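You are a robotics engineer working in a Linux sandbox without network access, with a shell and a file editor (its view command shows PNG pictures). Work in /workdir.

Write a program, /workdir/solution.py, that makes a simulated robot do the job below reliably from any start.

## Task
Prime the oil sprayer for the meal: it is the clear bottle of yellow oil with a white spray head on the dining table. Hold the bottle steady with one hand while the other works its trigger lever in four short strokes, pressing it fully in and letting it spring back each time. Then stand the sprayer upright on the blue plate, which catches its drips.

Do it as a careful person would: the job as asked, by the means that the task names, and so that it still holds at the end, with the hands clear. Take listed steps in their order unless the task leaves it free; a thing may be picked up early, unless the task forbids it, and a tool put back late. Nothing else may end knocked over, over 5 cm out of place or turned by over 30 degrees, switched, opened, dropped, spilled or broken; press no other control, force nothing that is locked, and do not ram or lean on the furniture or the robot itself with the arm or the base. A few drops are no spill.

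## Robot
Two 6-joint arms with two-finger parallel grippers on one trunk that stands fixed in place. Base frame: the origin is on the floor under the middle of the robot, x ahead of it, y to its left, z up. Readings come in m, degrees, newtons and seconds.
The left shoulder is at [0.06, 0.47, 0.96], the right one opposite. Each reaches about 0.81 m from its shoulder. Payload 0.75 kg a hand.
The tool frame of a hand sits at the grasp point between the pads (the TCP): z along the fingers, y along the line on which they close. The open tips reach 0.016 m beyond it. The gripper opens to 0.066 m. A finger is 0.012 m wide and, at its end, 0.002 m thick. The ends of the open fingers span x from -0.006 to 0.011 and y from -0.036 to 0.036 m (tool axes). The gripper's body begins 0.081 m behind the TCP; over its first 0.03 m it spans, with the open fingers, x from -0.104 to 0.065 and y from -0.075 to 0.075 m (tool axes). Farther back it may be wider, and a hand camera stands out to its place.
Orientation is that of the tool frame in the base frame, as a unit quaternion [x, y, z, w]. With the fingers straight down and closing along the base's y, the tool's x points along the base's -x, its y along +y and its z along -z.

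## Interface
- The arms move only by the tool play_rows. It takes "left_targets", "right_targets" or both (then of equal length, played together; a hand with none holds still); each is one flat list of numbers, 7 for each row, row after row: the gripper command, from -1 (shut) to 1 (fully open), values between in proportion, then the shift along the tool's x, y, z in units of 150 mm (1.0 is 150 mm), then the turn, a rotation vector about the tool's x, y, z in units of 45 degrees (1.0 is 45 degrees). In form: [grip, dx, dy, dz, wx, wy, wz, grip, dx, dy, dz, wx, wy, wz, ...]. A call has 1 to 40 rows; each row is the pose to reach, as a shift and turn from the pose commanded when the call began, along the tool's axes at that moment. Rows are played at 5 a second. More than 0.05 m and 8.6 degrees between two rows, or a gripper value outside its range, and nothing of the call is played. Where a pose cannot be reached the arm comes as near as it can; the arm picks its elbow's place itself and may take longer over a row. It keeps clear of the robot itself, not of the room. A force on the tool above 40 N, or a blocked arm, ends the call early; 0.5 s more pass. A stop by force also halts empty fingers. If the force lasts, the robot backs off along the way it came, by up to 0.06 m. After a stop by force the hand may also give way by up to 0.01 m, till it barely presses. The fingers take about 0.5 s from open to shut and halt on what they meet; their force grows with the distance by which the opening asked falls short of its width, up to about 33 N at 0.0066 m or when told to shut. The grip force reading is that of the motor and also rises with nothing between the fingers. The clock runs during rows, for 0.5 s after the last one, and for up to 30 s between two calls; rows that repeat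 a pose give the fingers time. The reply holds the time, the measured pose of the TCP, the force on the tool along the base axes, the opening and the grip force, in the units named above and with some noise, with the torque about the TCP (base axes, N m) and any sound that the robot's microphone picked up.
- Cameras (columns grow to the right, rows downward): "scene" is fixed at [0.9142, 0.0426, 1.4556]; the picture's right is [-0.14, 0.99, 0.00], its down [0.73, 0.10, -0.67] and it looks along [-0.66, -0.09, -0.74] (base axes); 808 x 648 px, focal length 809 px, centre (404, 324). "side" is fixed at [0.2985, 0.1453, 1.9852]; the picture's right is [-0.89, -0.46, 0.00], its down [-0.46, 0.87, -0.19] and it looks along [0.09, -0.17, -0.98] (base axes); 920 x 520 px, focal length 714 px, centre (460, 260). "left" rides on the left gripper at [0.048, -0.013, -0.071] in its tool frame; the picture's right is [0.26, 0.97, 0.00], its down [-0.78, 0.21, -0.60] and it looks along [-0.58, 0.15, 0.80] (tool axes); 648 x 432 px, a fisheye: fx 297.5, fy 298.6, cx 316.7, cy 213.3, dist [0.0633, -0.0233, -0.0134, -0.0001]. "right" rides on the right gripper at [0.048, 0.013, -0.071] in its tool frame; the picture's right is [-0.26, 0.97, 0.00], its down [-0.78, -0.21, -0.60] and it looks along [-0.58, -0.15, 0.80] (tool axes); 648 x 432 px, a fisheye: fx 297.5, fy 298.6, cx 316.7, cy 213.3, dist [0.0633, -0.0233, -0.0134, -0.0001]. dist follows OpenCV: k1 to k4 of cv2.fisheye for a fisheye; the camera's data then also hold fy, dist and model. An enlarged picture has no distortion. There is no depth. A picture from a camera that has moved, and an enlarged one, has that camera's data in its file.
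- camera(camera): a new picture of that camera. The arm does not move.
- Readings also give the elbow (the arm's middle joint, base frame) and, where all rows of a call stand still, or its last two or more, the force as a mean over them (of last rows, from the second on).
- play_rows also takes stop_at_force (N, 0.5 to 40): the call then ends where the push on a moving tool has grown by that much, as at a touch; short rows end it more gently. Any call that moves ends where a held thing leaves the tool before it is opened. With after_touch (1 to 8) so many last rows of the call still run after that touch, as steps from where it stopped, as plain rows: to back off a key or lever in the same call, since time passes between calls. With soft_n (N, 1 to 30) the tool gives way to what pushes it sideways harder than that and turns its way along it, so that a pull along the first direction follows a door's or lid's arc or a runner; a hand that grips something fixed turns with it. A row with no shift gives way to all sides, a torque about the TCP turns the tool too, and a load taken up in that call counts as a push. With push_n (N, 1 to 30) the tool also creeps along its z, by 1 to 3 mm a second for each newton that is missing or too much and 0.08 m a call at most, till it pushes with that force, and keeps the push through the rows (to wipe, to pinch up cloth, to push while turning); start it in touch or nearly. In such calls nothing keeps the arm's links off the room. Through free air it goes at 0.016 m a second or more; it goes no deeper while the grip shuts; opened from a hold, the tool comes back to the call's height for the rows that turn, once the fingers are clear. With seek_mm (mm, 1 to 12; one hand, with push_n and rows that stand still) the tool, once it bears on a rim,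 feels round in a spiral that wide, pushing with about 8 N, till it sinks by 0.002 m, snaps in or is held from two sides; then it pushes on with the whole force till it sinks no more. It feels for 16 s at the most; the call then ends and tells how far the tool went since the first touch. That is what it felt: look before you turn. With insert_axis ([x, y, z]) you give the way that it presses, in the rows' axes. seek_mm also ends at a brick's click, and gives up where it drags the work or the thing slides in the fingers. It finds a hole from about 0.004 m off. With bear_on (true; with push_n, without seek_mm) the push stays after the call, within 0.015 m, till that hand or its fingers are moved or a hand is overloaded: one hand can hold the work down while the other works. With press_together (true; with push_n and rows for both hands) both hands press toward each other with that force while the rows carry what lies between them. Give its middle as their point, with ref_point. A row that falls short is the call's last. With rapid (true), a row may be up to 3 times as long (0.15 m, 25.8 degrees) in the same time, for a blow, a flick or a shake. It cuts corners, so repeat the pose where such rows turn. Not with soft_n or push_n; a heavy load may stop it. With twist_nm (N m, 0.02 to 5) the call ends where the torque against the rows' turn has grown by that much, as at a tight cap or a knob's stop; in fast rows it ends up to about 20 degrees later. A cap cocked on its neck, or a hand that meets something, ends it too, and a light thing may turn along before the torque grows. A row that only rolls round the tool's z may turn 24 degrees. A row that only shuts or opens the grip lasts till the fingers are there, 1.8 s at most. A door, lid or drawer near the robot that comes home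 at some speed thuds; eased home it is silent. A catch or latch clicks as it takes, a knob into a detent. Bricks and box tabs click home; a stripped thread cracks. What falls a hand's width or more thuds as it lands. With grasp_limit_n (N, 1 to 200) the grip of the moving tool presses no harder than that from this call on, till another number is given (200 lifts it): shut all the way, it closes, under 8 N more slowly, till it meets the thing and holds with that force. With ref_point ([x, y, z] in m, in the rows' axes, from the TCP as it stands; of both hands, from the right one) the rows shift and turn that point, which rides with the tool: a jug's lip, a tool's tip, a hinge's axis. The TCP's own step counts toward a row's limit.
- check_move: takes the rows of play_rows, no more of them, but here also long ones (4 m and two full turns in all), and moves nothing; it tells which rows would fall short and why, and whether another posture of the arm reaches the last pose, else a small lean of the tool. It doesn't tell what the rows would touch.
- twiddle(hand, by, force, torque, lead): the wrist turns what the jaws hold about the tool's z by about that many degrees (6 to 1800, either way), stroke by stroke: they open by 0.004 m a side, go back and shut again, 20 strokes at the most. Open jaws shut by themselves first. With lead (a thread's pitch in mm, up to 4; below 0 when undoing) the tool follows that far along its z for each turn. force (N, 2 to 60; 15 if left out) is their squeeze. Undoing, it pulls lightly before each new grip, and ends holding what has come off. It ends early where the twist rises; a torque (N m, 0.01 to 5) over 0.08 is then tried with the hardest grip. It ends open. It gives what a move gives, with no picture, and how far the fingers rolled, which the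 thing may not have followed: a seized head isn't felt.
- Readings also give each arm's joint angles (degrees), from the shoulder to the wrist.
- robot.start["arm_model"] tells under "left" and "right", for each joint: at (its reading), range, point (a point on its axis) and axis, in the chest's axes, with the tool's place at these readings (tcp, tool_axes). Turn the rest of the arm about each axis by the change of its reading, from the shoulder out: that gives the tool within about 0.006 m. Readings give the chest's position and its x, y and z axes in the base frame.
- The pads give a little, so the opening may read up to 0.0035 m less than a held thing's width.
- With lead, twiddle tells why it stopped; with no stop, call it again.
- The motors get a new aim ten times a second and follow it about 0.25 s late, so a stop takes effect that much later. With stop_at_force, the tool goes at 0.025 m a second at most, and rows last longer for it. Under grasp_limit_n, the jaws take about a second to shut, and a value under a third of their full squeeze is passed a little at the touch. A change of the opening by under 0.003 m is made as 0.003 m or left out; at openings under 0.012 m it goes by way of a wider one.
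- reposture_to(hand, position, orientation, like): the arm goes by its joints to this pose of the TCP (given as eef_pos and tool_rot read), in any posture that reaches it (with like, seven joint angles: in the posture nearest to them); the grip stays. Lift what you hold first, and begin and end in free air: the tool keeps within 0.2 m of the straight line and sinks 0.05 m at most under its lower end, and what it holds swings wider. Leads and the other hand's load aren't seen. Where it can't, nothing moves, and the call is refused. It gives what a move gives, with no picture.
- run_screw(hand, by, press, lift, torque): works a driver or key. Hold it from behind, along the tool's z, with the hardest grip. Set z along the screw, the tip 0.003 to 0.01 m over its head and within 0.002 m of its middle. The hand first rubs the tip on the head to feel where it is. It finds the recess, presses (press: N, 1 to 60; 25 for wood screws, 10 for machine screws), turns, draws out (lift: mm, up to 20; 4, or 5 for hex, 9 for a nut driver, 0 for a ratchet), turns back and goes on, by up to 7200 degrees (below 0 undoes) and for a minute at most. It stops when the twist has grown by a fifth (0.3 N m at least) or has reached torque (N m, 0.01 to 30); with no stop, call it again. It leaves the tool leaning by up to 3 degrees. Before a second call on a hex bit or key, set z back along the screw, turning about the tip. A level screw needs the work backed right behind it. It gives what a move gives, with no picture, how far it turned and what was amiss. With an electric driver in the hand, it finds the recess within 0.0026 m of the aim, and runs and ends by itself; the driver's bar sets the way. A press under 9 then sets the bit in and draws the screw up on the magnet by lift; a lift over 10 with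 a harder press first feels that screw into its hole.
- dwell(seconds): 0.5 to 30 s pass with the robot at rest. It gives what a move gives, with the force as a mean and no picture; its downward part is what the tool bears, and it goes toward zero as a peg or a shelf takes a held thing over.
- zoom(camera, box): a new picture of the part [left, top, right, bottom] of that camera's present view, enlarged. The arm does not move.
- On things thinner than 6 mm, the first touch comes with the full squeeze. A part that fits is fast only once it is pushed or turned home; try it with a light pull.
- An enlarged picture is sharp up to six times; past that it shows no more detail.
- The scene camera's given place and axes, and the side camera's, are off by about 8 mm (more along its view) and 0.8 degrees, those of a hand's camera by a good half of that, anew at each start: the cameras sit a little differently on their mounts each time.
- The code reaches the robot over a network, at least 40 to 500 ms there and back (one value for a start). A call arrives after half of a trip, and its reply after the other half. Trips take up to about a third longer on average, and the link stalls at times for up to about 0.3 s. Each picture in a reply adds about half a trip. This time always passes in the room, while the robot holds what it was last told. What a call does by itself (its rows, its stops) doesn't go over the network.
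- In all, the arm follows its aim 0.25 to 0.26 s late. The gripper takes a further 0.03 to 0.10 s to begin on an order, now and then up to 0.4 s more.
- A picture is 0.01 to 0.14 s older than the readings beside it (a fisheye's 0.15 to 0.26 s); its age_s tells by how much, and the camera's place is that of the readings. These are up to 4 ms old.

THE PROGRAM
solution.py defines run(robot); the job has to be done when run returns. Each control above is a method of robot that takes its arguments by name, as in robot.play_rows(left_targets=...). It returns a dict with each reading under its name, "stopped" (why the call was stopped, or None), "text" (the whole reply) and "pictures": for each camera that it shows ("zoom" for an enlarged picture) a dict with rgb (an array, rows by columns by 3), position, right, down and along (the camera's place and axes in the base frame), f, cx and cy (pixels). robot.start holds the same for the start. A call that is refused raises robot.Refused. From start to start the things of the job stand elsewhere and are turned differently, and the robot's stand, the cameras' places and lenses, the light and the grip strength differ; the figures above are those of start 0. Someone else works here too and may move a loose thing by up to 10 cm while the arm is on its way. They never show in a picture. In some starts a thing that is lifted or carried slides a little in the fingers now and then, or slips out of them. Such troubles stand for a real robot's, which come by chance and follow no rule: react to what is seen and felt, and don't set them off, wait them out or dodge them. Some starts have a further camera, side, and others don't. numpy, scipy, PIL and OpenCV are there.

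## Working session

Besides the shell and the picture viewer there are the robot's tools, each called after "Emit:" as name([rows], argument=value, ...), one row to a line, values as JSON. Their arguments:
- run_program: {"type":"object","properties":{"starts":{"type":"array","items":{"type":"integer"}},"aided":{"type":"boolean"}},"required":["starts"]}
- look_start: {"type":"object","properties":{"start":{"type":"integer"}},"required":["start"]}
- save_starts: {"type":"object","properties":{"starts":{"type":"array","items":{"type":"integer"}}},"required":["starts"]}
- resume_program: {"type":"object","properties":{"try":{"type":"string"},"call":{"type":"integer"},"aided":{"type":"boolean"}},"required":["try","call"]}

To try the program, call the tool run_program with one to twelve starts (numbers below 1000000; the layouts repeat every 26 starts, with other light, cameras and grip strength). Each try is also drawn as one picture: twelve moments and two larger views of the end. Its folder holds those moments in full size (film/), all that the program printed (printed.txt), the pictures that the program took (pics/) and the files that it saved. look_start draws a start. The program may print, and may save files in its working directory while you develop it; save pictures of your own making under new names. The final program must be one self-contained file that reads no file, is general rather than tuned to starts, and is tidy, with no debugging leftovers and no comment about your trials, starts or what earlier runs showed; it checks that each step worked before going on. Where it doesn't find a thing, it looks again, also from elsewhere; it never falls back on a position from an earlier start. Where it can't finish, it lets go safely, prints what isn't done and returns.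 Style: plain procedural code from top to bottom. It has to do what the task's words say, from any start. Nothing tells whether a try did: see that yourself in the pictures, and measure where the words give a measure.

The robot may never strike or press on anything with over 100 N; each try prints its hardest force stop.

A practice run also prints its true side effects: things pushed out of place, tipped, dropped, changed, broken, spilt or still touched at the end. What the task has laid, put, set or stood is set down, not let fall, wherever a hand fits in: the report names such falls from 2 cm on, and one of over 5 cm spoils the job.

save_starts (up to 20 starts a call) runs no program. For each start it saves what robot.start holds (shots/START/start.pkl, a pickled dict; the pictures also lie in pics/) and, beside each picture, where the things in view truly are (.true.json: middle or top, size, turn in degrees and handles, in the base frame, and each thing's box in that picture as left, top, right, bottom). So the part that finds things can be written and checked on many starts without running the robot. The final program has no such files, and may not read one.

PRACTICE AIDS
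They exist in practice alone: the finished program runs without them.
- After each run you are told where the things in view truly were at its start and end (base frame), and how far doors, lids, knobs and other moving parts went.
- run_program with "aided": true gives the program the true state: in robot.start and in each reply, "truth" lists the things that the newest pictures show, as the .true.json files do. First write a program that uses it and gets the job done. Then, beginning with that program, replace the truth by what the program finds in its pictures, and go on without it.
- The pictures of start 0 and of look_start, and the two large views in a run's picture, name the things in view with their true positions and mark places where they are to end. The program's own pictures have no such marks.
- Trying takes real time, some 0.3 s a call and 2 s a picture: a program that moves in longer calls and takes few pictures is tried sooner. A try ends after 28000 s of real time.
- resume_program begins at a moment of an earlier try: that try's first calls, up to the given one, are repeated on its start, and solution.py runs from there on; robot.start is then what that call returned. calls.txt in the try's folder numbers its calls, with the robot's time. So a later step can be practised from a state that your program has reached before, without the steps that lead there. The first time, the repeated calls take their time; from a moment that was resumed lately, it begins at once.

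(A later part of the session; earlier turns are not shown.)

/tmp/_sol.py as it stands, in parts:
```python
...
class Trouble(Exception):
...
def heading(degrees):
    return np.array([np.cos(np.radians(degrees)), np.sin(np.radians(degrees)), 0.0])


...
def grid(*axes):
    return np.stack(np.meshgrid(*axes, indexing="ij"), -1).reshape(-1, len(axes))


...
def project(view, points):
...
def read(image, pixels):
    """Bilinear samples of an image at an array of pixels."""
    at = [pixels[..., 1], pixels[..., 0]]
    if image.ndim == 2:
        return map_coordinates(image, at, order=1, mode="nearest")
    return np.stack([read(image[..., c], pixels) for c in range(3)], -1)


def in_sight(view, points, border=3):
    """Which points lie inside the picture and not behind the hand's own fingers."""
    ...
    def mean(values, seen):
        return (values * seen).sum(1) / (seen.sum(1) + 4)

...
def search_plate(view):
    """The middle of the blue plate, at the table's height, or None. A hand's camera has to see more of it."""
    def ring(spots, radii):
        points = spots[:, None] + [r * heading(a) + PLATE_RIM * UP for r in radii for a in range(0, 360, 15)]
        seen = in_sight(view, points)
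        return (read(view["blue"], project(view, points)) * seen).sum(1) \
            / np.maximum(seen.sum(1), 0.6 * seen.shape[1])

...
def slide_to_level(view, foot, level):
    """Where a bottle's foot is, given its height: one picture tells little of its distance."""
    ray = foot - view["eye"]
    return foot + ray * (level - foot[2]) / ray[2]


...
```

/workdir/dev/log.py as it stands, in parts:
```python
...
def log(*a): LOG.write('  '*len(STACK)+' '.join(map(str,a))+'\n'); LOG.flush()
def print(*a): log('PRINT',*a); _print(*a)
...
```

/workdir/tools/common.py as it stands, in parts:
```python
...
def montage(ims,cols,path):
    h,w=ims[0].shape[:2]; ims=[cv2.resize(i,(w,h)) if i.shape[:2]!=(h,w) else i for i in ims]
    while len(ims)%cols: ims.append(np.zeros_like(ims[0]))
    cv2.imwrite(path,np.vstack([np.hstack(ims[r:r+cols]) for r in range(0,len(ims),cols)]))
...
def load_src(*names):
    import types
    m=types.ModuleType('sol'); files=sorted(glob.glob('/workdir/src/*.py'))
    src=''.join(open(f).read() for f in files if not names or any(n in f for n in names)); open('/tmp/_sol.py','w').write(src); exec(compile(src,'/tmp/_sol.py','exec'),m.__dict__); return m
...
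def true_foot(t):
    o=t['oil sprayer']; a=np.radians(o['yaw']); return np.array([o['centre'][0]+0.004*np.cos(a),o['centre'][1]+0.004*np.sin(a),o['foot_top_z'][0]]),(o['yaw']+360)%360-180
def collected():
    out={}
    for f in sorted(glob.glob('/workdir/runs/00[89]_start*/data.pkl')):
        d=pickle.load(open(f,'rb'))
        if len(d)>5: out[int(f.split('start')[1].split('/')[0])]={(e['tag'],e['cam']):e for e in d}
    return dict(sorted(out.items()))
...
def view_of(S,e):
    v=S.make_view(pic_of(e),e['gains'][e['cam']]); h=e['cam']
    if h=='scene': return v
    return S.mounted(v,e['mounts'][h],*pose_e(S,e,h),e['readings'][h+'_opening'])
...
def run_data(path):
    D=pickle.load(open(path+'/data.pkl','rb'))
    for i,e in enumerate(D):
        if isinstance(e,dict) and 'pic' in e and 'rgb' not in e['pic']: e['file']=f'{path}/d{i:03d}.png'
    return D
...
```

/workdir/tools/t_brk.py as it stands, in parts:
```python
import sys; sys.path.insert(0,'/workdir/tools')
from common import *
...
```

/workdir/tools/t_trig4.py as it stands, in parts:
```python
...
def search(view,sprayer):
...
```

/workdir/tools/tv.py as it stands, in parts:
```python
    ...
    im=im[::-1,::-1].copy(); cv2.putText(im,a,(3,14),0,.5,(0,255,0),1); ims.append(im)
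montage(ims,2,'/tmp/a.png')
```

```bash
cd /workdir; sed -n '1,/^def calibrate_mount/p' src/10_vision.py; sed -n '/^def search_sprayer/,/^def nozzle_scores/p' src/10_vision.py
```

```text
# ---------------------------------------------------------------- geometry

def unit(v):
    return v / (np.linalg.norm(v, axis=-1, keepdims=True) + 1e-15)


def turn(axis, degrees):
    return Rotation.from_euler(axis, degrees, degrees=True).as_matrix()


def spin(vector):
    return Rotation.from_rotvec(vector).as_matrix()


def wrap(degrees):
    return (degrees + 180) % 360 - 180


def heading(degrees):
    return np.array([np.cos(np.radians(degrees)), np.sin(np.radians(degrees)), 0.0])


def azimuth(v):
    return np.degrees(np.arctan2(v[1], v[0]))


def grid(*axes):
    return np.stack(np.meshgrid(*axes, indexing="ij"), -1).reshape(-1, len(axes))


def span(half, step):
    count = round(half / step)
    return np.arange(-count, count + 1) * step


def cylinder(radius, low, high, rounding):
    """Points on an upright cylinder with rounded rims."""
    rings = []
    for a in np.radians([0, 22, 45, 68, 90]):
        r, rise = radius - rounding * (1 - np.cos(a)), rounding * (1 - np.sin(a))
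        rings += [(r, low + rise), (r, high - rise)]
    return np.array([r * heading(a) + z * UP for r, z in rings for a in range(0, 360, 10)])


def sprayer_part(name, pressed=0.0):
    """Points on a convex part, in the sprayer's frame: z up from its foot, x along the nozzle."""
    if name == "trigger":
        return PIVOT + ROD @ turn("y", pressed - TRIGGER_SLANT).T
    return PARTS[name]


PARTS = {"oil": cylinder(OIL_RADIUS, *OIL_HEIGHTS, 0.002),
         "neck": cylinder(NECK_RADIUS, *NECK_HEIGHTS, 0.0),
         "head": cylinder(HEAD_RADIUS, *HEAD_HEIGHTS, 0.005),
         "nozzle": grid([0.020, 0.0366], [-0.0105, 0.0105], [0.225, 0.239])}
CUES = {"oil": "yellow", "neck": "lab", "head": "lab", "nozzle": "lab", "trigger": "lab"}
TABLE_SPOTS = grid(np.arange(0.2, 0.9, 0.006), np.arange(-0.6, 0.55, 0.006), [TABLE])
ROD = cylinder(TRIGGER_RADIUS, -TRIGGER_LENGTH, 0.0, 0.0)[:72]


# ---------------------------------------------------------------- pictures

def colour_gains(rgb):
    """Gains that take out a camera's colour cast, judged by the greys among wood and floor."""
    pixels = rgb[::4, ::4].reshape(-1, 3).astype(float)
    pixels = pixels[(pixels.min(1) > 20) & (pixels.max(1) < 245)]
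    warmth = pixels[:, 0] / pixels[:, 2]
    low, high = np.percentile(warmth, [12, 24])
    greys = pixels[(warmth >= low) & (warmth <= high)]
    return np.clip(np.median(greys[:, 1:2] / greys, axis=0) * [0.97, 1, 1.05], 0.7, 1.4)


def make_view(picture, gains):
    """A picture's camera model together with the colour maps that the fits work on."""
    rgb = cv2.GaussianBlur((picture["rgb"] * gains / 255).astype(np.float32), (0, 0), 0.9)
    red, green, blue = cv2.split(rgb)
    yellow = (np.minimum(red, green) - blue - 0.7 * np.abs(0.9 * red - green)) / (red + 0.04)
    rgb = np.minimum(rgb, 1)
    lab = cv2.cvtColor(rgb, cv2.COLOR_RGB2Lab)
    chroma, hue = cv2.cartToPolar(*cv2.split(lab)[1:], angleInDegrees=True)
    return {"eye": np.array(picture["position"], float),
            "axes": np.array([picture["right"], picture["down"], picture["along"]], float),
            "focal": np.array([picture["f"], picture.get("fy", picture["f"])]),
            "centre": np.array([picture["cx"], picture["cy"]]),
            "dist": picture["dist"] if picture.get("model") == "fisheye" else None,
            "size": np.array(rgb.shape[1::-1]),
            "rgb": rgb,
            "lab": lab,
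            "wood": 1.0 * (chroma > 10) * (hue > 40) * (hue < 74),
            "yellow": np.clip((yellow - 0.03) / 0.35, 0, 1),
            "deep yellow": np.clip((yellow - 0.28) / 0.15, 0, 1),
            "blue": np.clip(((blue - green) / (blue + 0.04) - 0.14) / 0.1, 0, 1),
            "teal": np.clip(((green - red) / (green + 0.08) - 0.14) / 0.06, 0, 1) * (blue < 1.35 * green),
            "screens": []}


def project(view, points):
    local = (points - view["eye"]) @ view["axes"].T
    if view["dist"] is None:
        flat = local[..., :2] / np.maximum(local[..., 2:], 1e-3)
    else:
        radius = np.linalg.norm(local[..., :2], axis=-1, keepdims=True) + 1e-12
        angle = np.minimum(np.arctan2(radius, local[..., 2:]), 1.3)
        bent = angle * np.polyval([*view["dist"][::-1], 1], angle ** 2)
        flat = local[..., :2] / radius * bent
    return view["centre"] + view["focal"] * flat


def read(image, pixels):
    """Bilinear samples of an image at an array of pixels."""
    at = [pixels[..., 1], pixels[..., 0]]
    if image.ndim == 2:
        return map_coordinates(image, at, order=1, mode="nearest")
    return np.stack([read(image[..., c], pixels) for c in range(3)], -1)


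def in_sight(view, points, border=3):
    """Which points lie inside the picture and not behind the hand's own fingers."""
    pixels = project(view, points)
    seen = ((pixels > border) & (pixels < view["size"] - 1 - border)).all(-1)
    if view["dist"] is not None:
        seen &= np.linalg.norm(pixels - view["centre"], axis=-1) < 305
    rays = unit(points - view["eye"])
    for normals in view["screens"]:
        seen &= (rays @ normals.T > 0.012).any(-1)
    return seen


def edge_profiles(view, points, outward, reach, cue):
    """Edge strength (0 to 1) at each whole pixel along the outward normals of outline points."""
    pixels = project(view, points)
    normals = unit(project(view, points + 1e-4 * outward) - pixels)
    line = pixels[:, None] + np.arange(-reach - 1, reach + 2)[:, None] * normals[:, None]
    sideways = normals[:, None, ::-1] * [1.5, -1.5]
    values = sum(read(view[cue], line + k * sideways) for k in (-1, 0, 1)) / 3
    drop = values[:, :-2] - values[:, 2:]
    if cue == "yellow":
        strength = np.maximum(drop, 0) / 0.15 * np.clip(2 - 2 * values[:, 2:], 0, 1)
    else:
        strength = np.linalg.norm(drop, axis=-1) / 4.0
    return pixels, normals, strength ** 2 / (1 + strength ** 2), strength


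def match_scores(view, points, outward, cue, moved, blur):
    """Summed edge strength for several displaced copies (first axis of moved) of an outline."""
    pixels = project(view, points)
    normals = unit(project(view, points + 1e-4 * outward) - pixels)
    offsets = np.round(((project(view, moved) - pixels) * normals).sum(-1)).astype(int)
    reach = min(np.abs(offsets).max(), 200) + 3
    edges = gaussian_filter1d(edge_profiles(view, points, outward, reach, cue)[2], blur, axis=1)
    found = edges[np.arange(len(points)), np.clip(offsets + reach, 0, 2 * reach)]
    return (found * in_sight(view, moved)).sum(-1)


def snap(view, outlines, place, values, mean, spread, widths):
    """Adjust values so that the placed outlines lie on the picture's edges.

    outlines(values) lists (name, cue, points, outward) and place(name, points, values) carries
    them into the view's frame; mean and spread hold the values where the picture says little.
    """
    values, spread = np.array(values, float), np.array(spread, float)
    for width in widths:
        targets = []
        for name, cue, points, outward in outlines(values):
            here = place(name, points, values)
            reach = int(2 * width) + 2
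            pixels, normals, edges, raw = edge_profiles(
                view, here, place(name, points + outward, values) - here, reach, cue)
            near = np.exp(-0.5 * (np.arange(-reach, reach + 1) / width) ** 2)
            peaks = np.zeros_like(edges)
            peaks[:, 1:-1] = (raw[:, 1:-1] >= raw[:, 2:]) & (raw[:, 1:-1] > raw[:, :-2])
            best = np.clip((peaks * edges * near).argmax(1), 1, 2 * reach - 1)
            rows = np.arange(len(best))
            before, top, after = raw[rows, best - 1], raw[rows, best], raw[rows, best + 1]
            fine = np.clip((after - before) / np.maximum(2 * (2 * top - before - after), 1e-6), -.5, .5)
            targets.append((name, points, pixels + (best - reach + fine)[:, None] * normals, normals,
                            (peaks * edges)[rows, best] * in_sight(view, here)))
        if not targets:
            return values, {}

        def misses(v):
            return [((project(view, place(name, points, v)) - goal) * normals).sum(-1)
                    for name, points, goal, normals, _ in targets]

        strength = np.concatenate([target[4] for target in targets])
        miss = np.concatenate(misses(values))
        slope = np.stack([(np.concatenate(misses(values + 1e-3 * step)) - miss) * 1e3
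                          for step in np.diag(spread)], 1)
        change = np.zeros(len(values))
        for softness in (width, width / 2, width / 3):
            weight = strength / (1 + ((miss + slope @ change) / softness) ** 2) / 4
            change = np.linalg.solve(slope.T @ (slope * weight[:, None]) + np.eye(len(values)),
                                     (mean - values) / spread - slope.T @ (weight * miss))
        values = values + change * spread
    return values, {target[0]: float(np.mean(target[4] * (np.abs(miss) < 1.5)))
                    for target, miss in zip(targets, misses(values))}


# ---------------------------------------------------------------- the hand cameras

def finger_edges(opening, eye):
    """For each finger, the three edges that outline it to the hand camera, with outward normals."""
    fingers = []
    for side in (-1, 1):
        corners = (FINGER + [0, opening / 2, 0]) * [1, side, 1]
        edges = []
        for a, b in ((corners[0], corners[1]), (corners[1], corners[2]), (corners[3], corners[4])):
            normal = unit(np.cross(a - eye, b - eye))
            edges.append((a, b, normal * np.sign(normal @ (eye - corners.mean(0)))))
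        fingers.append(edges)
    return fingers


def calibrate_mount(view, tcp, tool, opening):
def search_sprayer(view, level, lean):
    """The best fit among the spots on a level that look like yellow oil under a white head, or None."""
    oil, lab = view["deep yellow"], view["lab"]
    tint = np.hypot(lab[..., 1], lab[..., 2]) / (lab[..., 0] + 1)
    white = np.clip((lab[..., 0] - 35) / 25, 0, 1) * np.clip((0.42 - tint) / 0.15, 0, 1)
    spots = TABLE_SPOTS + (level - TABLE) * UP
    spots = spots[share(view, oil, spots, [0], [0.02, 0.07]) > 0.3]
    body = share(view, oil, spots, [-0.02, 0, 0.02], [0.01, 0.04, 0.07, 0.09])
    beside = share(view, oil, spots, [-0.035, 0.035], [0.02, 0.05, 0.08]) \
        + 0.5 * share(view, oil, spots, [-0.015, 0.015], [0.135, 0.15])
    head = share(view, white, spots, [-0.015, 0, 0.015], [0.18, 0.205, 0.23])
    scores = (body - 0.8 * beside) * (0.3 + 0.7 * head)
    fits = []
    while len(fits) < 4 and scores.max(initial=0) > 0.3:
        spot = spots[scores.argmax()]
        fits.append(fit_sprayer(view, upright(spot), 0.025, lean))
        scores[np.linalg.norm(spots - spot, axis=1) < 0.05] = 0
    fits = [fit for fit in fits if convincing(fit) and abs(fit["foot"][2] - level) < 0.06]
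    return max(fits, key=merit, default=None)


# ---------------------------------------------------------------- finding the plate, the obstacles and bare table

def search_plate(view):
    """The middle of the blue plate, at the table's height, or None. A hand's camera has to see more of it."""
    def ring(spots, radii):
        points = spots[:, None] + [r * heading(a) + PLATE_RIM * UP for r in radii for a in range(0, 360, 15)]
        seen = in_sight(view, points)
        return (read(view["blue"], project(view, points)) * seen).sum(1) \
            / np.maximum(seen.sum(1), 0.6 * seen.shape[1])

    spots = TABLE_SPOTS[::7]
    middle = spots[(ring(spots, [0.04, 0.08]) - ring(spots, [0.125])).argmax()]
    spots = middle + grid(span(0.036, 0.002), span(0.036, 0.002), [0])
    scores = ring(spots, PLATE_RADIUS - np.array([0.004, 0.018, 0.028])) \
        - ring(spots, PLATE_RADIUS + np.array([0.004, 0.01, 0.02]))
    return spots[scores.argmax()] if scores.max() > (0.6 if view["screens"] else 0.45) else None


def search_obstacles(view, foot, plate):
    """Spots where a mug, a jug or the like, as wide as OBSTACLE_RADIUS, seems to stand."""
    spots = TABLE_SPOTS[(np.linalg.norm(TABLE_SPOTS - foot, axis=1) > 0.095)
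                        & (np.linalg.norm(TABLE_SPOTS - plate, axis=1) > PLATE_RADIUS + 0.015)][::2]
    glaze = np.maximum(view["deep yellow"], view["teal"])
    return spots[share(view, glaze, spots, [-0.022, 0, 0.022], [0.02, 0.045, 0.07], 0.033) > 0.8]


def search_room(views, foot, plate):
    """Spots near the plate that have nothing but it, the sprayer and the table's reddish wood all round them.

    The table's legs are of that wood too, so no spot lies much nearer to the robot than those two things.
    """
    spots = plate + grid(span(0.25, 0.025), span(0.25, 0.025), [0])
    spots = spots[(np.linalg.norm(spots - plate, axis=1) < 0.26) & (spots[:, 0] > min(foot[0], plate[0]) - 0.03)]
    points = spots[:, None] + [r * heading(a) for r in (0.04, 0.08) for a in range(0, 360, 15)]
    bare = np.any([(read(view["wood"], project(view, points)) > 0.5) & in_sight(view, points) for view in views], axis=0)
    bare |= (np.linalg.norm(points - foot, axis=2) < 0.05) | (np.linalg.norm(points - plate, axis=2) < PLATE_RADIUS + 0.02)
    return spots[bare.mean(1) > 0.96]
```

```bash
cd /workdir; python - <<'EOF'
import sys; sys.path.insert(0,'/workdir/tools')
from common import *
S=load_src(); ims=[]
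for r,ids in (('041_start58',(62,59,69)),('041_start70',(81,78,80))):
    D=run_data('/workdir/runs/'+r)
    for i in ids:
        v=view_of(S,D[i]); im=(v['rgb'][:,:,::-1]*255).astype(np.uint8).copy(); im[v['blue']>0.5]=(255,0,255)
        p=S.search_plate(v)
        if p is not None:
            for uv in S.project(v,p+np.array([S.PLATE_RADIUS*S.heading(a)+.02*S.UP for a in range(0,360,5)])): cv2.circle(im,tuple(uv.astype(int).tolist()),2,(0,255,0),-1)
        cv2.putText(im,f"{r} {i} {D[i]['cam']}",(5,25),0,0.8,(0,0,255),2); ims.append(cv2.resize(im,(600,450)))
montage(ims,3,'/tmp/a.png')
EOF
```

```text
(no output)
```

View /tmp/a.png

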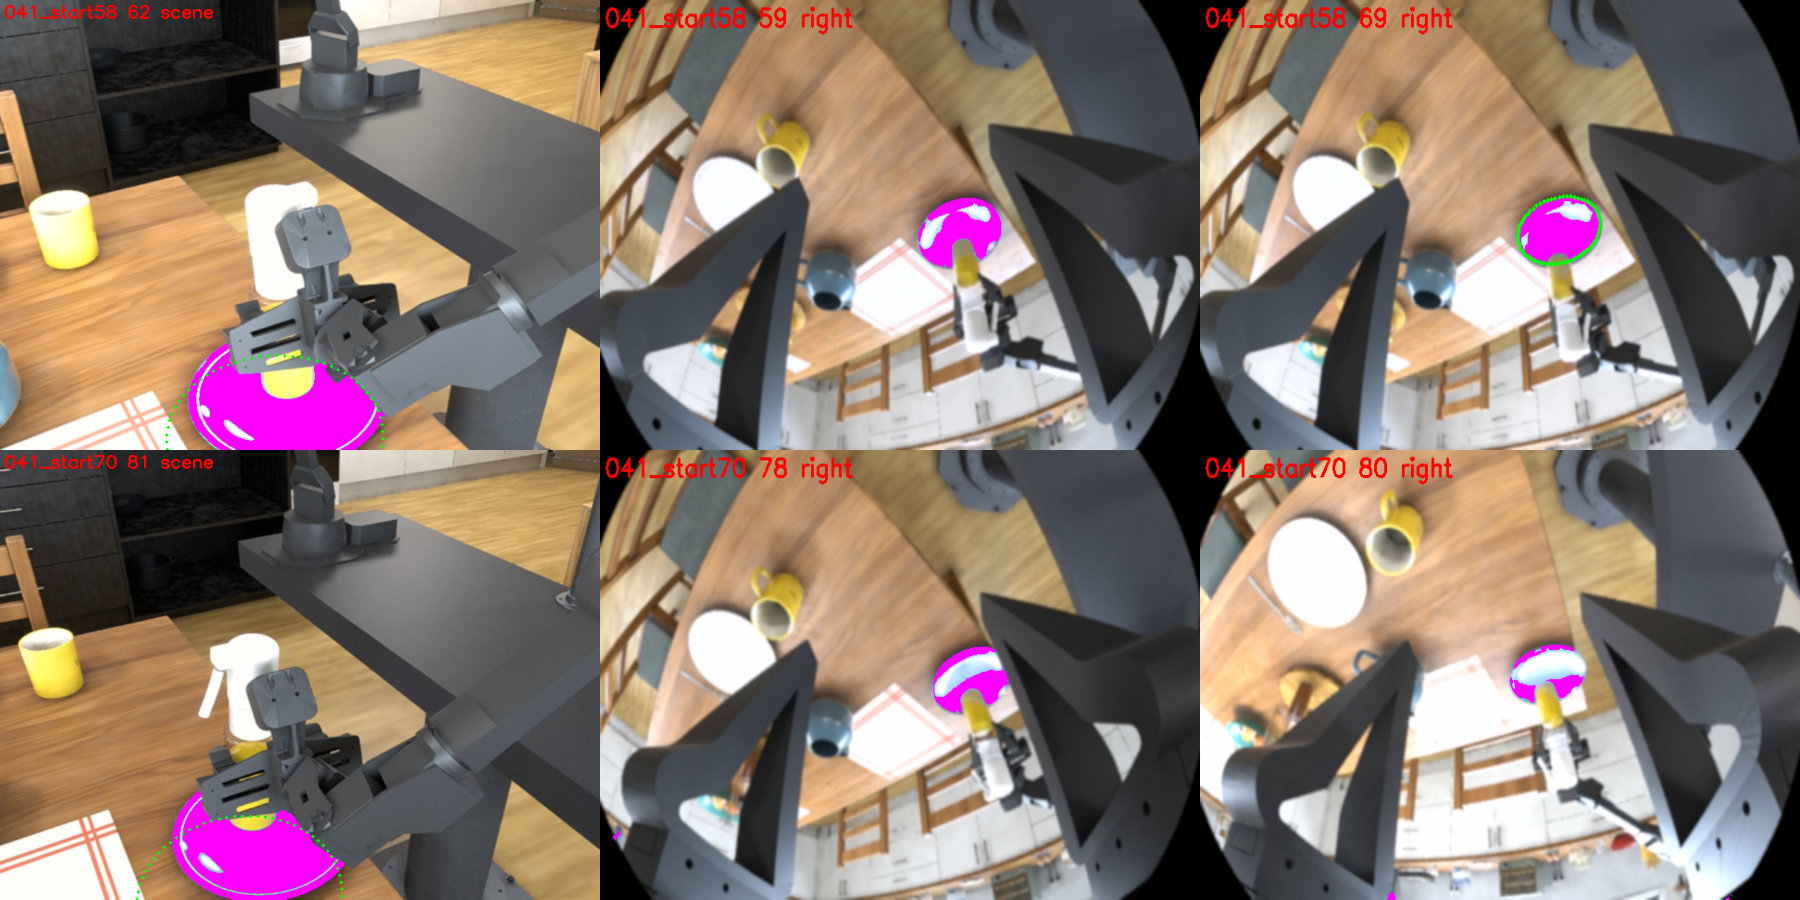

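```bash
cd /workdir; export OMP_NUM_THREADS=1 OPENBLAS_NUM_THREADS=1; mkdir -p exp; cat > tools/mk_plates.py <<'EOF'
# cache the colour maps of all survey pictures, rectified onto the plate's rim level
import sys; sys.path.insert(0,'/workdir/tools')
from common import *
from multiprocessing import Pool
S=load_src()
X,Y=np.arange(0.15,0.95,0.003),np.arange(-0.6,0.6,0.003); P=S.grid(X,Y,[S.TABLE+S.PLATE_RIM]).reshape(len(X),len(Y),3)
def one(r):
    out=[]; D=run_data(r)
    for i,e in enumerate(D):
        if not(e['tag'].endswith('survey') or e['cam']=='scene') or 'side plate' not in e['truth'] or 'oil sprayer' not in e['truth']: continue
        v=view_of(S,e); uv=S.project(v,P); s=S.in_sight(v,P)
        out.append(dict(run=r[-11:].lstrip('s/'),path=r,i=i,cam=e['cam'],holder=e['holder'],true=np.array(e['truth']['side plate']['centre']),foot=true_foot(e['truth'])[0],old=S.search_plate(v),
                        blue=(S.read(v['blue'],uv)*s*255).astype(np.uint8),wood=(S.read(v['wood'],uv)*s*255).astype(np.uint8),seen=s))
    return out
with Pool(2) as p: R=sum(p.map(one,sorted(glob.glob('/workdir/runs/03[689]_*')+glob.glob('/workdir/runs/04[01]_*'))),[])
pickle.dump(R,open('/tmp/plates.pkl','wb')); print(len(R))
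EOF
time python tools/mk_plates.py; ls -la /tmp/plates.pkl
```

```text
1814
-rw-r--r-- 1 agent agent 581906147 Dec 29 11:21 /tmp/plates.pkl
real	2m45.656s
user	5m11.231s
sys	0m5.156s
```

```bash
cd /workdir; cat > tools/t_plate.py <<'EOF'
import sys; sys.path.insert(0,'/workdir/tools')
from common import *
R=pickle.load(open('/tmp/plates.pkl','rb')); X,Y=np.arange(0.15,0.95,0.003),np.arange(-0.6,0.6,0.003)
g=np.arange(-45,46)*0.003; d=np.hypot(*np.meshgrid(g,g)); disc=np.clip((0.105-d)/0.003+.5,0,1).astype(np.float32); A=disc.sum(); ring=((d>.111)&(d<.135)).astype(np.float32)
def find(e,delta=0.012):
    b,w=e['blue'].astype(np.float32)/255,e['wood'].astype(np.float32)/255
    s=cv2.filter2D(b-w,-1,disc/A,borderType=cv2.BORDER_CONSTANT); i,k=np.nonzero(s>s.max()-delta); m=np.array([X[i].mean(),Y[k].mean()]); ext=np.hypot(X[i]-m[0],Y[k]-m[1]).max()
    a,c=int(round(i.mean())),int(round(k.mean())); f=lambda im,ker:cv2.filter2D(im,-1,ker,borderType=cv2.BORDER_CONSTANT)[a,c]
    return m,s.max(),ext,f(w,disc/A),f(b,ring/ring.sum())
ref={}
for e in R:
    e['m'],e['s'],e['ext'],e['w'],e['o']=find(e)
    if e['cam']=='scene' and e['path'] not in ref: ref[e['path']]=e['m']-e['true'][:2]
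    e['err']=np.linalg.norm(e['m']-e['true'][:2]-(ref[e['path']] if e['cam']=='scene' else 0)); e['olderr']=np.nan if e['old'] is None else np.linalg.norm(e['old'][:2]-e['true'][:2]-(ref[e['path']] if e['cam']=='scene' else 0))
    for k in('blue','wood','seen'): del e[k]
pickle.dump(R,open('/tmp/plates_res.pkl','wb'))
EOF
python tools/t_plate.py; cat > tools/t_plate2.py <<'EOF'
import pickle,numpy as np
np.set_printoptions(suppress=True,linewidth=200)
R=pickle.load(open('/tmp/plates_res.pkl','rb'))
for name,sel in(('scene free',lambda e:e['cam']=='scene' and not e['holder']),('scene held',lambda e:e['cam']=='scene' and e['holder']),('hand',lambda e:e['cam']!='scene')):
    A=np.array([[e[k] for k in('s','ext','w','o','err','olderr')] for e in R if sel(e)]); print(name,len(A),'old found',np.isfinite(A[:,5]).sum(),'old err',np.nanpercentile(A[:,5],[50,90,99,100]).round(3))
    for lo,hi in((-1,.15),(.15,.3),(.3,.45),(.45,.6),(.6,.8),(.8,1.1)):
        a=A[(A[:,0]>lo)&(A[:,0]<=hi)]
        if len(a): print(f'  score {lo}-{hi} n{len(a)} err',np.percentile(a[:,4],[50,90,100]).round(3),'ext',np.percentile(a[:,1],[50,90,100]).round(3),'wood',np.percentile(a[:,2],[50,100]).round(2),'out',np.percentile(a[:,3],[50,100]).round(2),'old',np.isfinite(a[:,5]).sum())
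EOF
python tools/t_plate2.py
```

```text
scene free 474 old found 434 old err [0.001 0.003 0.017 0.017]
  score -1-0.15 n3 err [0.006 0.118 0.146] ext [0.018 0.691 0.859] wood [0.  0.4] out [0. 0.] old 0
  score 0.15-0.3 n11 err [0.004 0.007 0.017] ext [0.013 0.016 0.019] wood [0. 0.] out [0.   0.01] old 0
  score 0.3-0.45 n29 err [0.009 0.017 0.017] ext [0.011 0.013 0.016] wood [0. 0.] out [0.01 0.03] old 12
  score 0.45-0.6 n38 err [0.002 0.016 0.018] ext [0.009 0.013 0.017] wood [0.   0.01] out [0.01 0.06] old 29
  score 0.6-0.8 n124 err [0.    0.002 0.004] ext [0.003 0.005 0.006] wood [0.   0.02] out [0.   0.01] old 124
  score 0.8-1.1 n269 err [0.    0.001 0.003] ext [0.002 0.004 0.007] wood [0.   0.03] out [0.   0.01] old 269
scene held 458 old found 393 old err [0.002 0.014 0.054 0.093]
  score -1-0.15 n15 err [0.004 0.029 0.03 ] ext [0.024 0.031 0.032] wood [0.   0.01] out [0.   0.02] old 0
  score 0.15-0.3 n28 err [0.008 0.021 0.027] ext [0.013 0.021 0.025] wood [0. 0.] out [0.01 0.02] old 0
  score 0.3-0.45 n36 err [0.009 0.019 0.025] ext [0.008 0.011 0.016] wood [0.   0.01] out [0.   0.03] old 14
  score 0.45-0.6 n71 err [0.002 0.015 0.016] ext [0.004 0.009 0.01 ] wood [0.   0.01] out [0.   0.02] old 71
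  score 0.6-0.8 n150 err [0.001 0.003 0.014] ext [0.003 0.005 0.01 ] wood [0.   0.02] out [0.   0.02] old 150
  score 0.8-1.1 n158 err [0.    0.001 0.003] ext [0.002 0.004 0.007] wood [0.   0.03] out [0.   0.01] old 158
hand 882 old found 611 old err [0.023 0.043 0.083 0.086]
  score -1-0.15 n2 err [0.063 0.064 0.064] ext [0.009 0.009 0.009] wood [0. 0.] out [0. 0.] old 0
  score 0.15-0.3 n53 err [0.021 0.068 0.082] ext [0.009 0.019 0.028] wood [0.  0.1] out [0.   0.04] old 2
  score 0.3-0.45 n86 err [0.029 0.074 0.076] ext [0.007 0.009 0.026] wood [0.   0.11] out [0.   0.07] old 27
  score 0.45-0.6 n175 err [0.027 0.045 0.083] ext [0.006 0.009 0.04 ] wood [0.   0.04] out [0.   0.11] old 100
  score 0.6-0.8 n329 err [0.029 0.045 0.084] ext [0.004 0.01  0.022] wood [0.   0.04] out [0.   0.16] old 246
  score 0.8-1.1 n237 err [0.021 0.039 0.049] ext [0.003 0.005 0.01 ] wood [0.   0.03] out [0.   0.07] old 236
```

```bash
cd /workdir; python - <<'EOF'
import sys; sys.path.insert(0,'/workdir/tools')
from common import *
S=load_src(); R=pickle.load(open('/tmp/plates_res.pkl','rb')); ims=[]; seen=set()
first={}
for e in R:
    if e['cam']=='scene': first.setdefault(e['path'],e)
for e in sorted(R,key=lambda e:-e['err']):
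    if e['cam']=='scene' and e['err']>0.011 and e['s']>0.1 and e['path'] not in seen:
        seen.add(e['path']); f=first[e['path']]; print(e['run'],e['i'],e['holder'],'err',e['err'].round(3),'s',round(e['s'],2),'ext',e['ext'].round(3),'abs',(e['m']-e['true'][:2]).round(3),'first: s',round(f['s'],2),(f['m']-f['true'][:2]).round(3),'old',None if f['old'] is None else (f['old']-f['true'])[:2].round(3))
        if len(ims)<8:
          for g in (f,e):
            v=view_of(S,run_data(g['path'])[g['i']]); im=(v['rgb'][:,:,::-1]*255).astype(np.uint8).copy(); im[v['blue']>0.5]=(255,0,255); im[v['wood']>0.5]//=2
            for uv in S.project(v,np.append(g['m'],.75)+np.array([S.PLATE_RADIUS*S.heading(a)+.02*S.UP for a in range(0,360,5)])): cv2.circle(im,tuple(uv.astype(int).tolist()),3,(0,255,0),-1)
            cv2.putText(im,f"{g['run']} {g['i']}",(5,30),0,1,(0,0,255),2); ims.append(cv2.resize(im,(450,360)))
montage(ims,4,'/tmp/a.png')
EOF
```

```text
038_start37 24 right err 0.03 s 0.14 ext 0.027 abs [0.035 0.038] first: s 0.46 [0.006 0.027] old None
039_start37 21 right err 0.027 s 0.15 ext 0.025 abs [0.032 0.031] first: s 0.46 [0.006 0.028] old None
040_start64 38 right err 0.025 s 0.38 ext 0.016 abs [-0.003  0.042] first: s 0.52 [-0.028  0.036] old None
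040_start55 3 None err 0.017 s 0.19 ext 0.012 abs [-0.007  0.025] first: s 0.07 [0.007 0.034] old None
```

View /tmp/a.png

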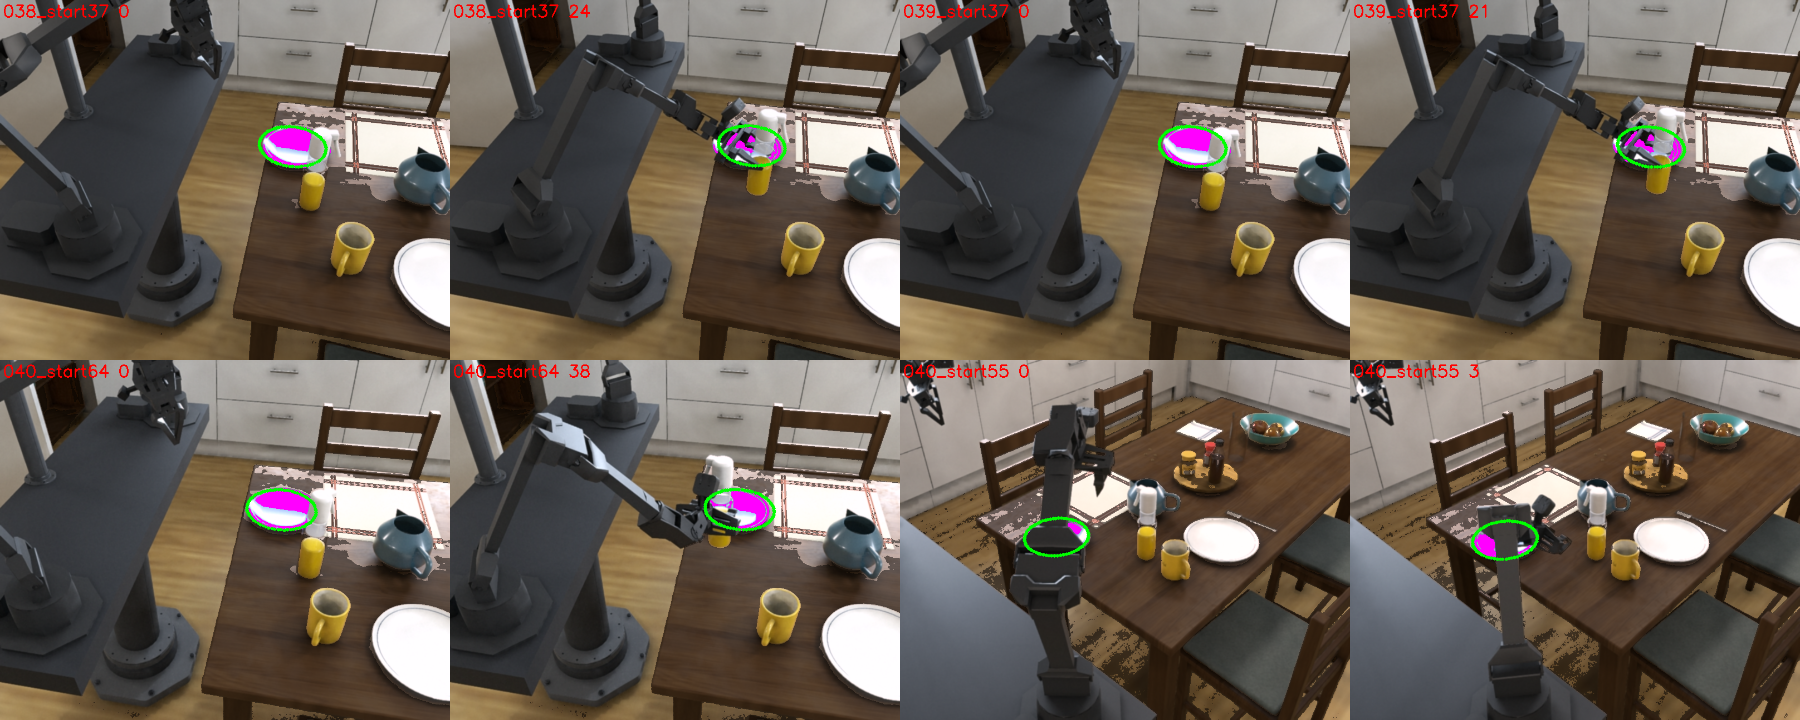

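```bash
cd /workdir; cat > tools/t_rel.py <<'EOF'
import sys,re; sys.path.insert(0,'/workdir/tools')
from common import *
np.set_printoptions(suppress=True,linewidth=200)
S=load_src(); R=pickle.load(open('/tmp/plates_res.pkl','rb')); RR={(e['path'],e['i']):e for e in R}; A=[]; O=[]
vec=lambda t:np.array(t.split(),float)
for r in sorted({e['path'] for e in R}):
    D=pickle.load(open(r+'/data.pkl','rb')); z=.75; plate=None; fresh=False; goal=None
    for l in open(r+'/log.txt'):
        l=l.strip()
        if m:=re.search(r' z(0\.\d+) ',l): z=float(m[1])
        if l.startswith('>grasp'): fresh=True; plate=last
        if m:=re.match(r'<survey foot \[(.*?)\] nz \S+ plate \[(.*?)\]',l): last=vec(m[2])
        if m:=re.match(r'>carry #\d+ \[(.*?)\]',l): goal=vec(m[1])
        if m:=re.match(r'search_sprayer \[(\d+)\] (?:None|foot \[(.*?)\])',l):
            i=int(m[1]); e=RR.get((r,i))
            if not e or not D[i]['tag'].endswith('survey'): continue
            true=(e['foot']-e['true'])[:2]
            if e['holder'] and goal is not None and np.linalg.norm(goal-plate)<.012: O.append((*true,fresh,r[-11:],i))
            if e['holder']: goal=None; fresh=False
            if not m[2] or e['foot'][2]<.7: continue
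            level=z if e['holder'] else (.755 if np.linalg.norm(true)<.07 else .75); eye=np.array(D[i]['pic']['position']); f=S.slide_to_level({'eye':eye},vec(m[2]),level)
            A.append(dict(cam=e['cam'],held=bool(e['holder']),near=np.linalg.norm(true)<.06,err=np.linalg.norm(f[:2]-e['m']-true),s=e['s'],ext=e['ext'],run=r[-11:],i=i,dz=level-e['foot'][2],old=np.nan if e['old'] is None else np.linalg.norm(f[:2]-e['old'][:2]-true)))
P=lambda a:(np.nanpercentile(a,[50,75,90,97,100])*1e3).round().astype(int) if len(a) else ''
print('arrival error over the plate',len(O),P([np.hypot(o[0],o[1]) for o in O]),[(o[3],round(np.hypot(o[0],o[1])*1e3)) for o in O if np.hypot(o[0],o[1])>.022])
for cam in('scene','hand'):
  for held in(False,True):
    for near in(False,True):
        a=[x for x in A if (x['cam']=='scene')==(cam=='scene') and x['held']==held and x['near']==near]
        print(cam,'held' if held else 'free','on plate' if near else 'off plate',*[f"| s>{lo}: n{len(b)} {P([x['err'] for x in b])}" for lo,hi in((.2,.45),(.45,2)) for b in [[x for x in a if lo<x['s']<=hi]]],'| old',P([x['old'] for x in a]))
print('level error',P([abs(x['dz']) for x in A if x['held']]),np.mean([x['dz'] for x in A if x['held']]))
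pickle.dump(A,open('/tmp/rel.pkl','wb'))
EOF
python tools/t_rel.py
```

```text
arrival error over the plate 74 [  7  12  19  43 118] [('038_start37', 45), ('038_start37', 30), ('039_start37', 38), ('039_start37', 33), ('041_start58', 76), ('041_start70', 118)]
scene free off plate | s>0.2: n8 [16 18 18 18 18] | s>0.45: n131 [ 4  5 10 13 15] | old [ 3  5  9 11 13]
scene free on plate | s>0.2: n8 [14 16 18 21 23] | s>0.45: n58 [ 4 11 13 16 16] | old [ 6 11 15 20 27]
scene held off plate | s>0.2: n9 [10 10 28 28 28] | s>0.45: n69 [ 5  8 16 19 20] | old [ 5  9 16 18 19]
scene held on plate | s>0.2: n5 [19 20 21 22 22] | s>0.45: n69 [ 6 11 27 35 42] | old [ 6 13 29 36 43]
hand free off plate | s>0.2: n42 [ 9 13 18 21 22] | s>0.45: n163 [ 13  21  94  97 224] | old [ 11  24  94  95 225]
hand free on plate | s>0.2: n5 [ 26 406 410 412 412] | s>0.45: n114 [ 11  26  34 392 440] | old [  9  21  31 390 418]
hand held off plate | s>0.2: n27 [ 9 14 20 27 29] | s>0.45: n29 [ 10  20  25 117 600] | old [ 9 18 24 28 32]
hand held on plate | s>0.2: n7 [24 26 28 29 29] | s>0.45: n74 [10 18 24 30 55] | old [ 8 13 20 36 49]
level error [ 4  7 12 19 22] 0.00116778523489933
```

```bash
cd /workdir; grep 'survey foot\|plan_grasp\|<grasp\|>carry\|^search_plate\|>prime\|PRINT\|>release\|survey None' runs/039_start37/log.txt | cut -c1-190; python - <<'EOF'
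import pickle,numpy as np
A=pickle.load(open('/tmp/rel.pkl','rb'))
for x in A:
    if x['held'] and x['near'] and x['err']>.024 and x['s']>.2: print(x['run'],x['i'],x['cam'],'err',round(x['err']*1e3),'dz',round(x['dz']*1e3),'s',round(x['s'],2))
EOF
```

```text
<survey foot [ 0.551 -0.156  0.75 ] nz 12 plate [0.488 0.054 0.75 ] obst 31 [true (0.532,-0.177,0.750) nz 11 tilt 0 trig -0.0]
plan_grasp namespace(hand='right', grasp=(0), foot=array([ 0.513, -0.146,  0.75 ]), direction=(-15), final=False, cost=(3.8775631579966077))
<grasp grip point in tool [-0.9 -0.1 -0.3] axis [-55.3  -0.2 -14.9] nozzle 12.4 shift [-0.017 -0.018 -0.01 ] [true (0.532,-0.178,0.750) nz 11 tilt 0 trig -0.0]
>carry #19 [ 0.513 -0.146  0.75 ] -15
<survey foot [ 0.508 -0.147  0.75 ] nz 0 plate [0.51  0.068 0.75 ] obst 69 [true (0.492,-0.169,0.788) nz -4 tilt 1 trig -0.0]
search_plate None 0.99 true [0.478, 0.054, 0.761]
>carry #29 [ 0.513 -0.146  0.75 ] -15
<survey foot [ 0.536 -0.133  0.75 ] nz 4 plate [0.514 0.068 0.75 ] obst 43 [true (0.517,-0.154,0.787) nz -4 tilt 1 trig -0.0]
search_plate None 0.99 true [0.478, 0.054, 0.761]
<survey foot [ 0.54  -0.131  0.75 ] nz -4 plate [0.486 0.054 0.75 ] obst 43 [true (0.521,-0.152,0.750) nz -4 tilt 0 trig -0.0]
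plan_grasp namespace(hand='right', grasp=(85), foot=array([0.47338369, 0.03848134, 0.75      ]), direction=(95.0), final=True, cost=(1.2621876863909134))
<grasp grip point in tool [-1.5  0.2 -1.3] axis [-55.3   0.6 -14.9] nozzle -93.2 shift [-0.003 -0.026 -0.007] [true (0.520,-0.152,0.750) nz -3 tilt 0 trig -0.0]
>carry #67 [0.473 0.038 0.75 ] 95.0
<survey foot [0.454 0.015 0.75 ] nz -4 plate [0.484 0.062 0.75 ] obst 23 [true (0.454,0.012,0.784) nz 5 tilt 1 trig -0.0]
search_plate None 0.99 true [0.478, 0.054, 0.761]
>carry #84 [0.473 0.038 0.75 ] 95.0
<survey foot [0.486 0.041 0.75 ] nz -16 plate [0.496 0.06  0.75 ] obst 5 [true (0.468,0.043,0.786) nz 6 tilt 1 trig -0.0]
search_plate None 0.99 true [0.478, 0.054, 0.761]
>prime #94
PRINT Starting again: the bottle has slid in the fingers
<survey foot [0.501 0.106 0.755] nz -8 plate [0.5   0.076 0.75 ] obst 57 [true (0.482,0.064,0.755) nz -6 tilt 0 trig -0.0]
plan_grasp namespace(hand='left', grasp=(-15), foot=array([0.50140165, 0.10581968, 0.755     ]), direction=(-85), final=False, cost=(4.055602699704795))
<grasp grip point in tool [-0.5 -0.2 -0.5] axis [-55.4   0.2 -14.5] nozzle 7.1 shift [-0.022 -0.047  0.006] [true (0.481,0.063,0.755) nz -6 tilt 0 trig -0.0]
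>carry #169 [0.501 0.106 0.755] -85
<survey foot [0.508 0.127 0.75 ] nz -84 plate [0.498 0.076 0.75 ] obst 33 [true (0.489,0.071,0.800) nz -79 tilt 1 trig -0.0]
search_plate [0.498 0.076 0.75 ] 0.99 true [0.478, 0.054, 0.761]
>carry #181 [0.501 0.106 0.755] -85
<survey foot [0.502 0.105 0.75 ] nz -84 plate [0.498 0.078 0.75 ] obst 29 [true (0.484,0.051,0.802) nz -79 tilt 2 trig -0.0]
search_plate [0.498 0.078 0.75 ] 0.99 true [0.478, 0.054, 0.761]
<survey foot [0.507 0.089 0.755] nz -84 plate [0.498 0.076 0.75 ] obst 28 [true (0.487,0.047,0.755) nz -79 tilt 0 trig -0.0]
plan_grasp namespace(hand='left', grasp=(5), foot=array([0.498, 0.076, 0.75 ]), direction=(-80.0), final=True, cost=(1.1388993967428656))
<grasp grip point in tool [-1.2  0.5  1.2] axis [-55.3  -1.1 -15.1] nozzle -89.2 shift [-0.019 -0.041  0.01 ] [true (0.487,0.046,0.755) nz -80 tilt 0 trig -0.0]
>carry #221 [0.498 0.076 0.75 ] -80.0
<survey foot [0.506 0.102 0.75 ] nz -172 plate [0.498 0.076 0.75 ] obst 31 [true (0.490,0.044,0.806) nz -163 tilt 1 trig -0.0]
search_plate [0.498 0.076 0.75 ] 0.99 true [0.478, 0.054, 0.761]
>carry #234 [0.498 0.076 0.75 ] -80.0
<survey foot [0.499 0.07  0.75 ] nz 176 plate [0.5   0.076 0.75 ] obst 29 [true (0.480,0.016,0.805) nz -163 tilt 1 trig -0.0]
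search_plate [0.5   0.076 0.75 ] 0.99 true [0.478, 0.054, 0.761]
>prime #240
>carry #266 [0.5   0.076 0.75 ] -80
<survey foot [0.499 0.085 0.75 ] nz 168 plate [0.5   0.076 0.75 ] obst 30 [true (0.482,0.021,0.806) nz -163 tilt 1 trig -0.0]
search_plate [0.5   0.076 0.75 ] 0.99 true [0.478, 0.054, 0.761]
<survey foot [0.506 0.066 0.755] nz -176 plate [0.5   0.076 0.75 ] obst 25 [true (0.486,0.029,0.755) nz -170 tilt 0 trig -0.0]
PRINT The sprayer is primed and stands on the blue plate.
036_start20 85 right err 27 dz 5 s 0.64
036_start20 95 right err 41 dz 7 s 0.66
038_start32 95 right err 27 dz 7 s 0.72
038_start32 113 right err 28 dz 8 s 0.7
038_start37 81 scene err 42 dz -18 s 0.55
038_start37 86 scene err 35 dz -18 s 0.47
038_start37 199 scene err 26 dz -9 s 0.52
039_start37 79 scene err 33 dz -12 s 0.58
039_start37 84 scene err 30 dz -12 s 0.54
039_start37 102 scene err 35 dz -16 s 0.53
039_start37 107 scene err 32 dz -15 s 0.48
039_start37 121 scene err 41 dz -15 s 0.49
040_start58 76 right err 24 dz 1 s 0.62
040_start58 78 right err 30 dz 0 s 0.5
040_start68 57 scene err 25 dz -9 s 0.76
041_start20 40 right err 27 dz 5 s 0.64
041_start58 77 right err 55 dz 4 s 0.52
041_start58 79 right err 26 dz 4 s 0.43
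041_start70 97 right err 29 dz -3 s 0.36
041_start70 99 right err 26 dz -4 s 0.35
```

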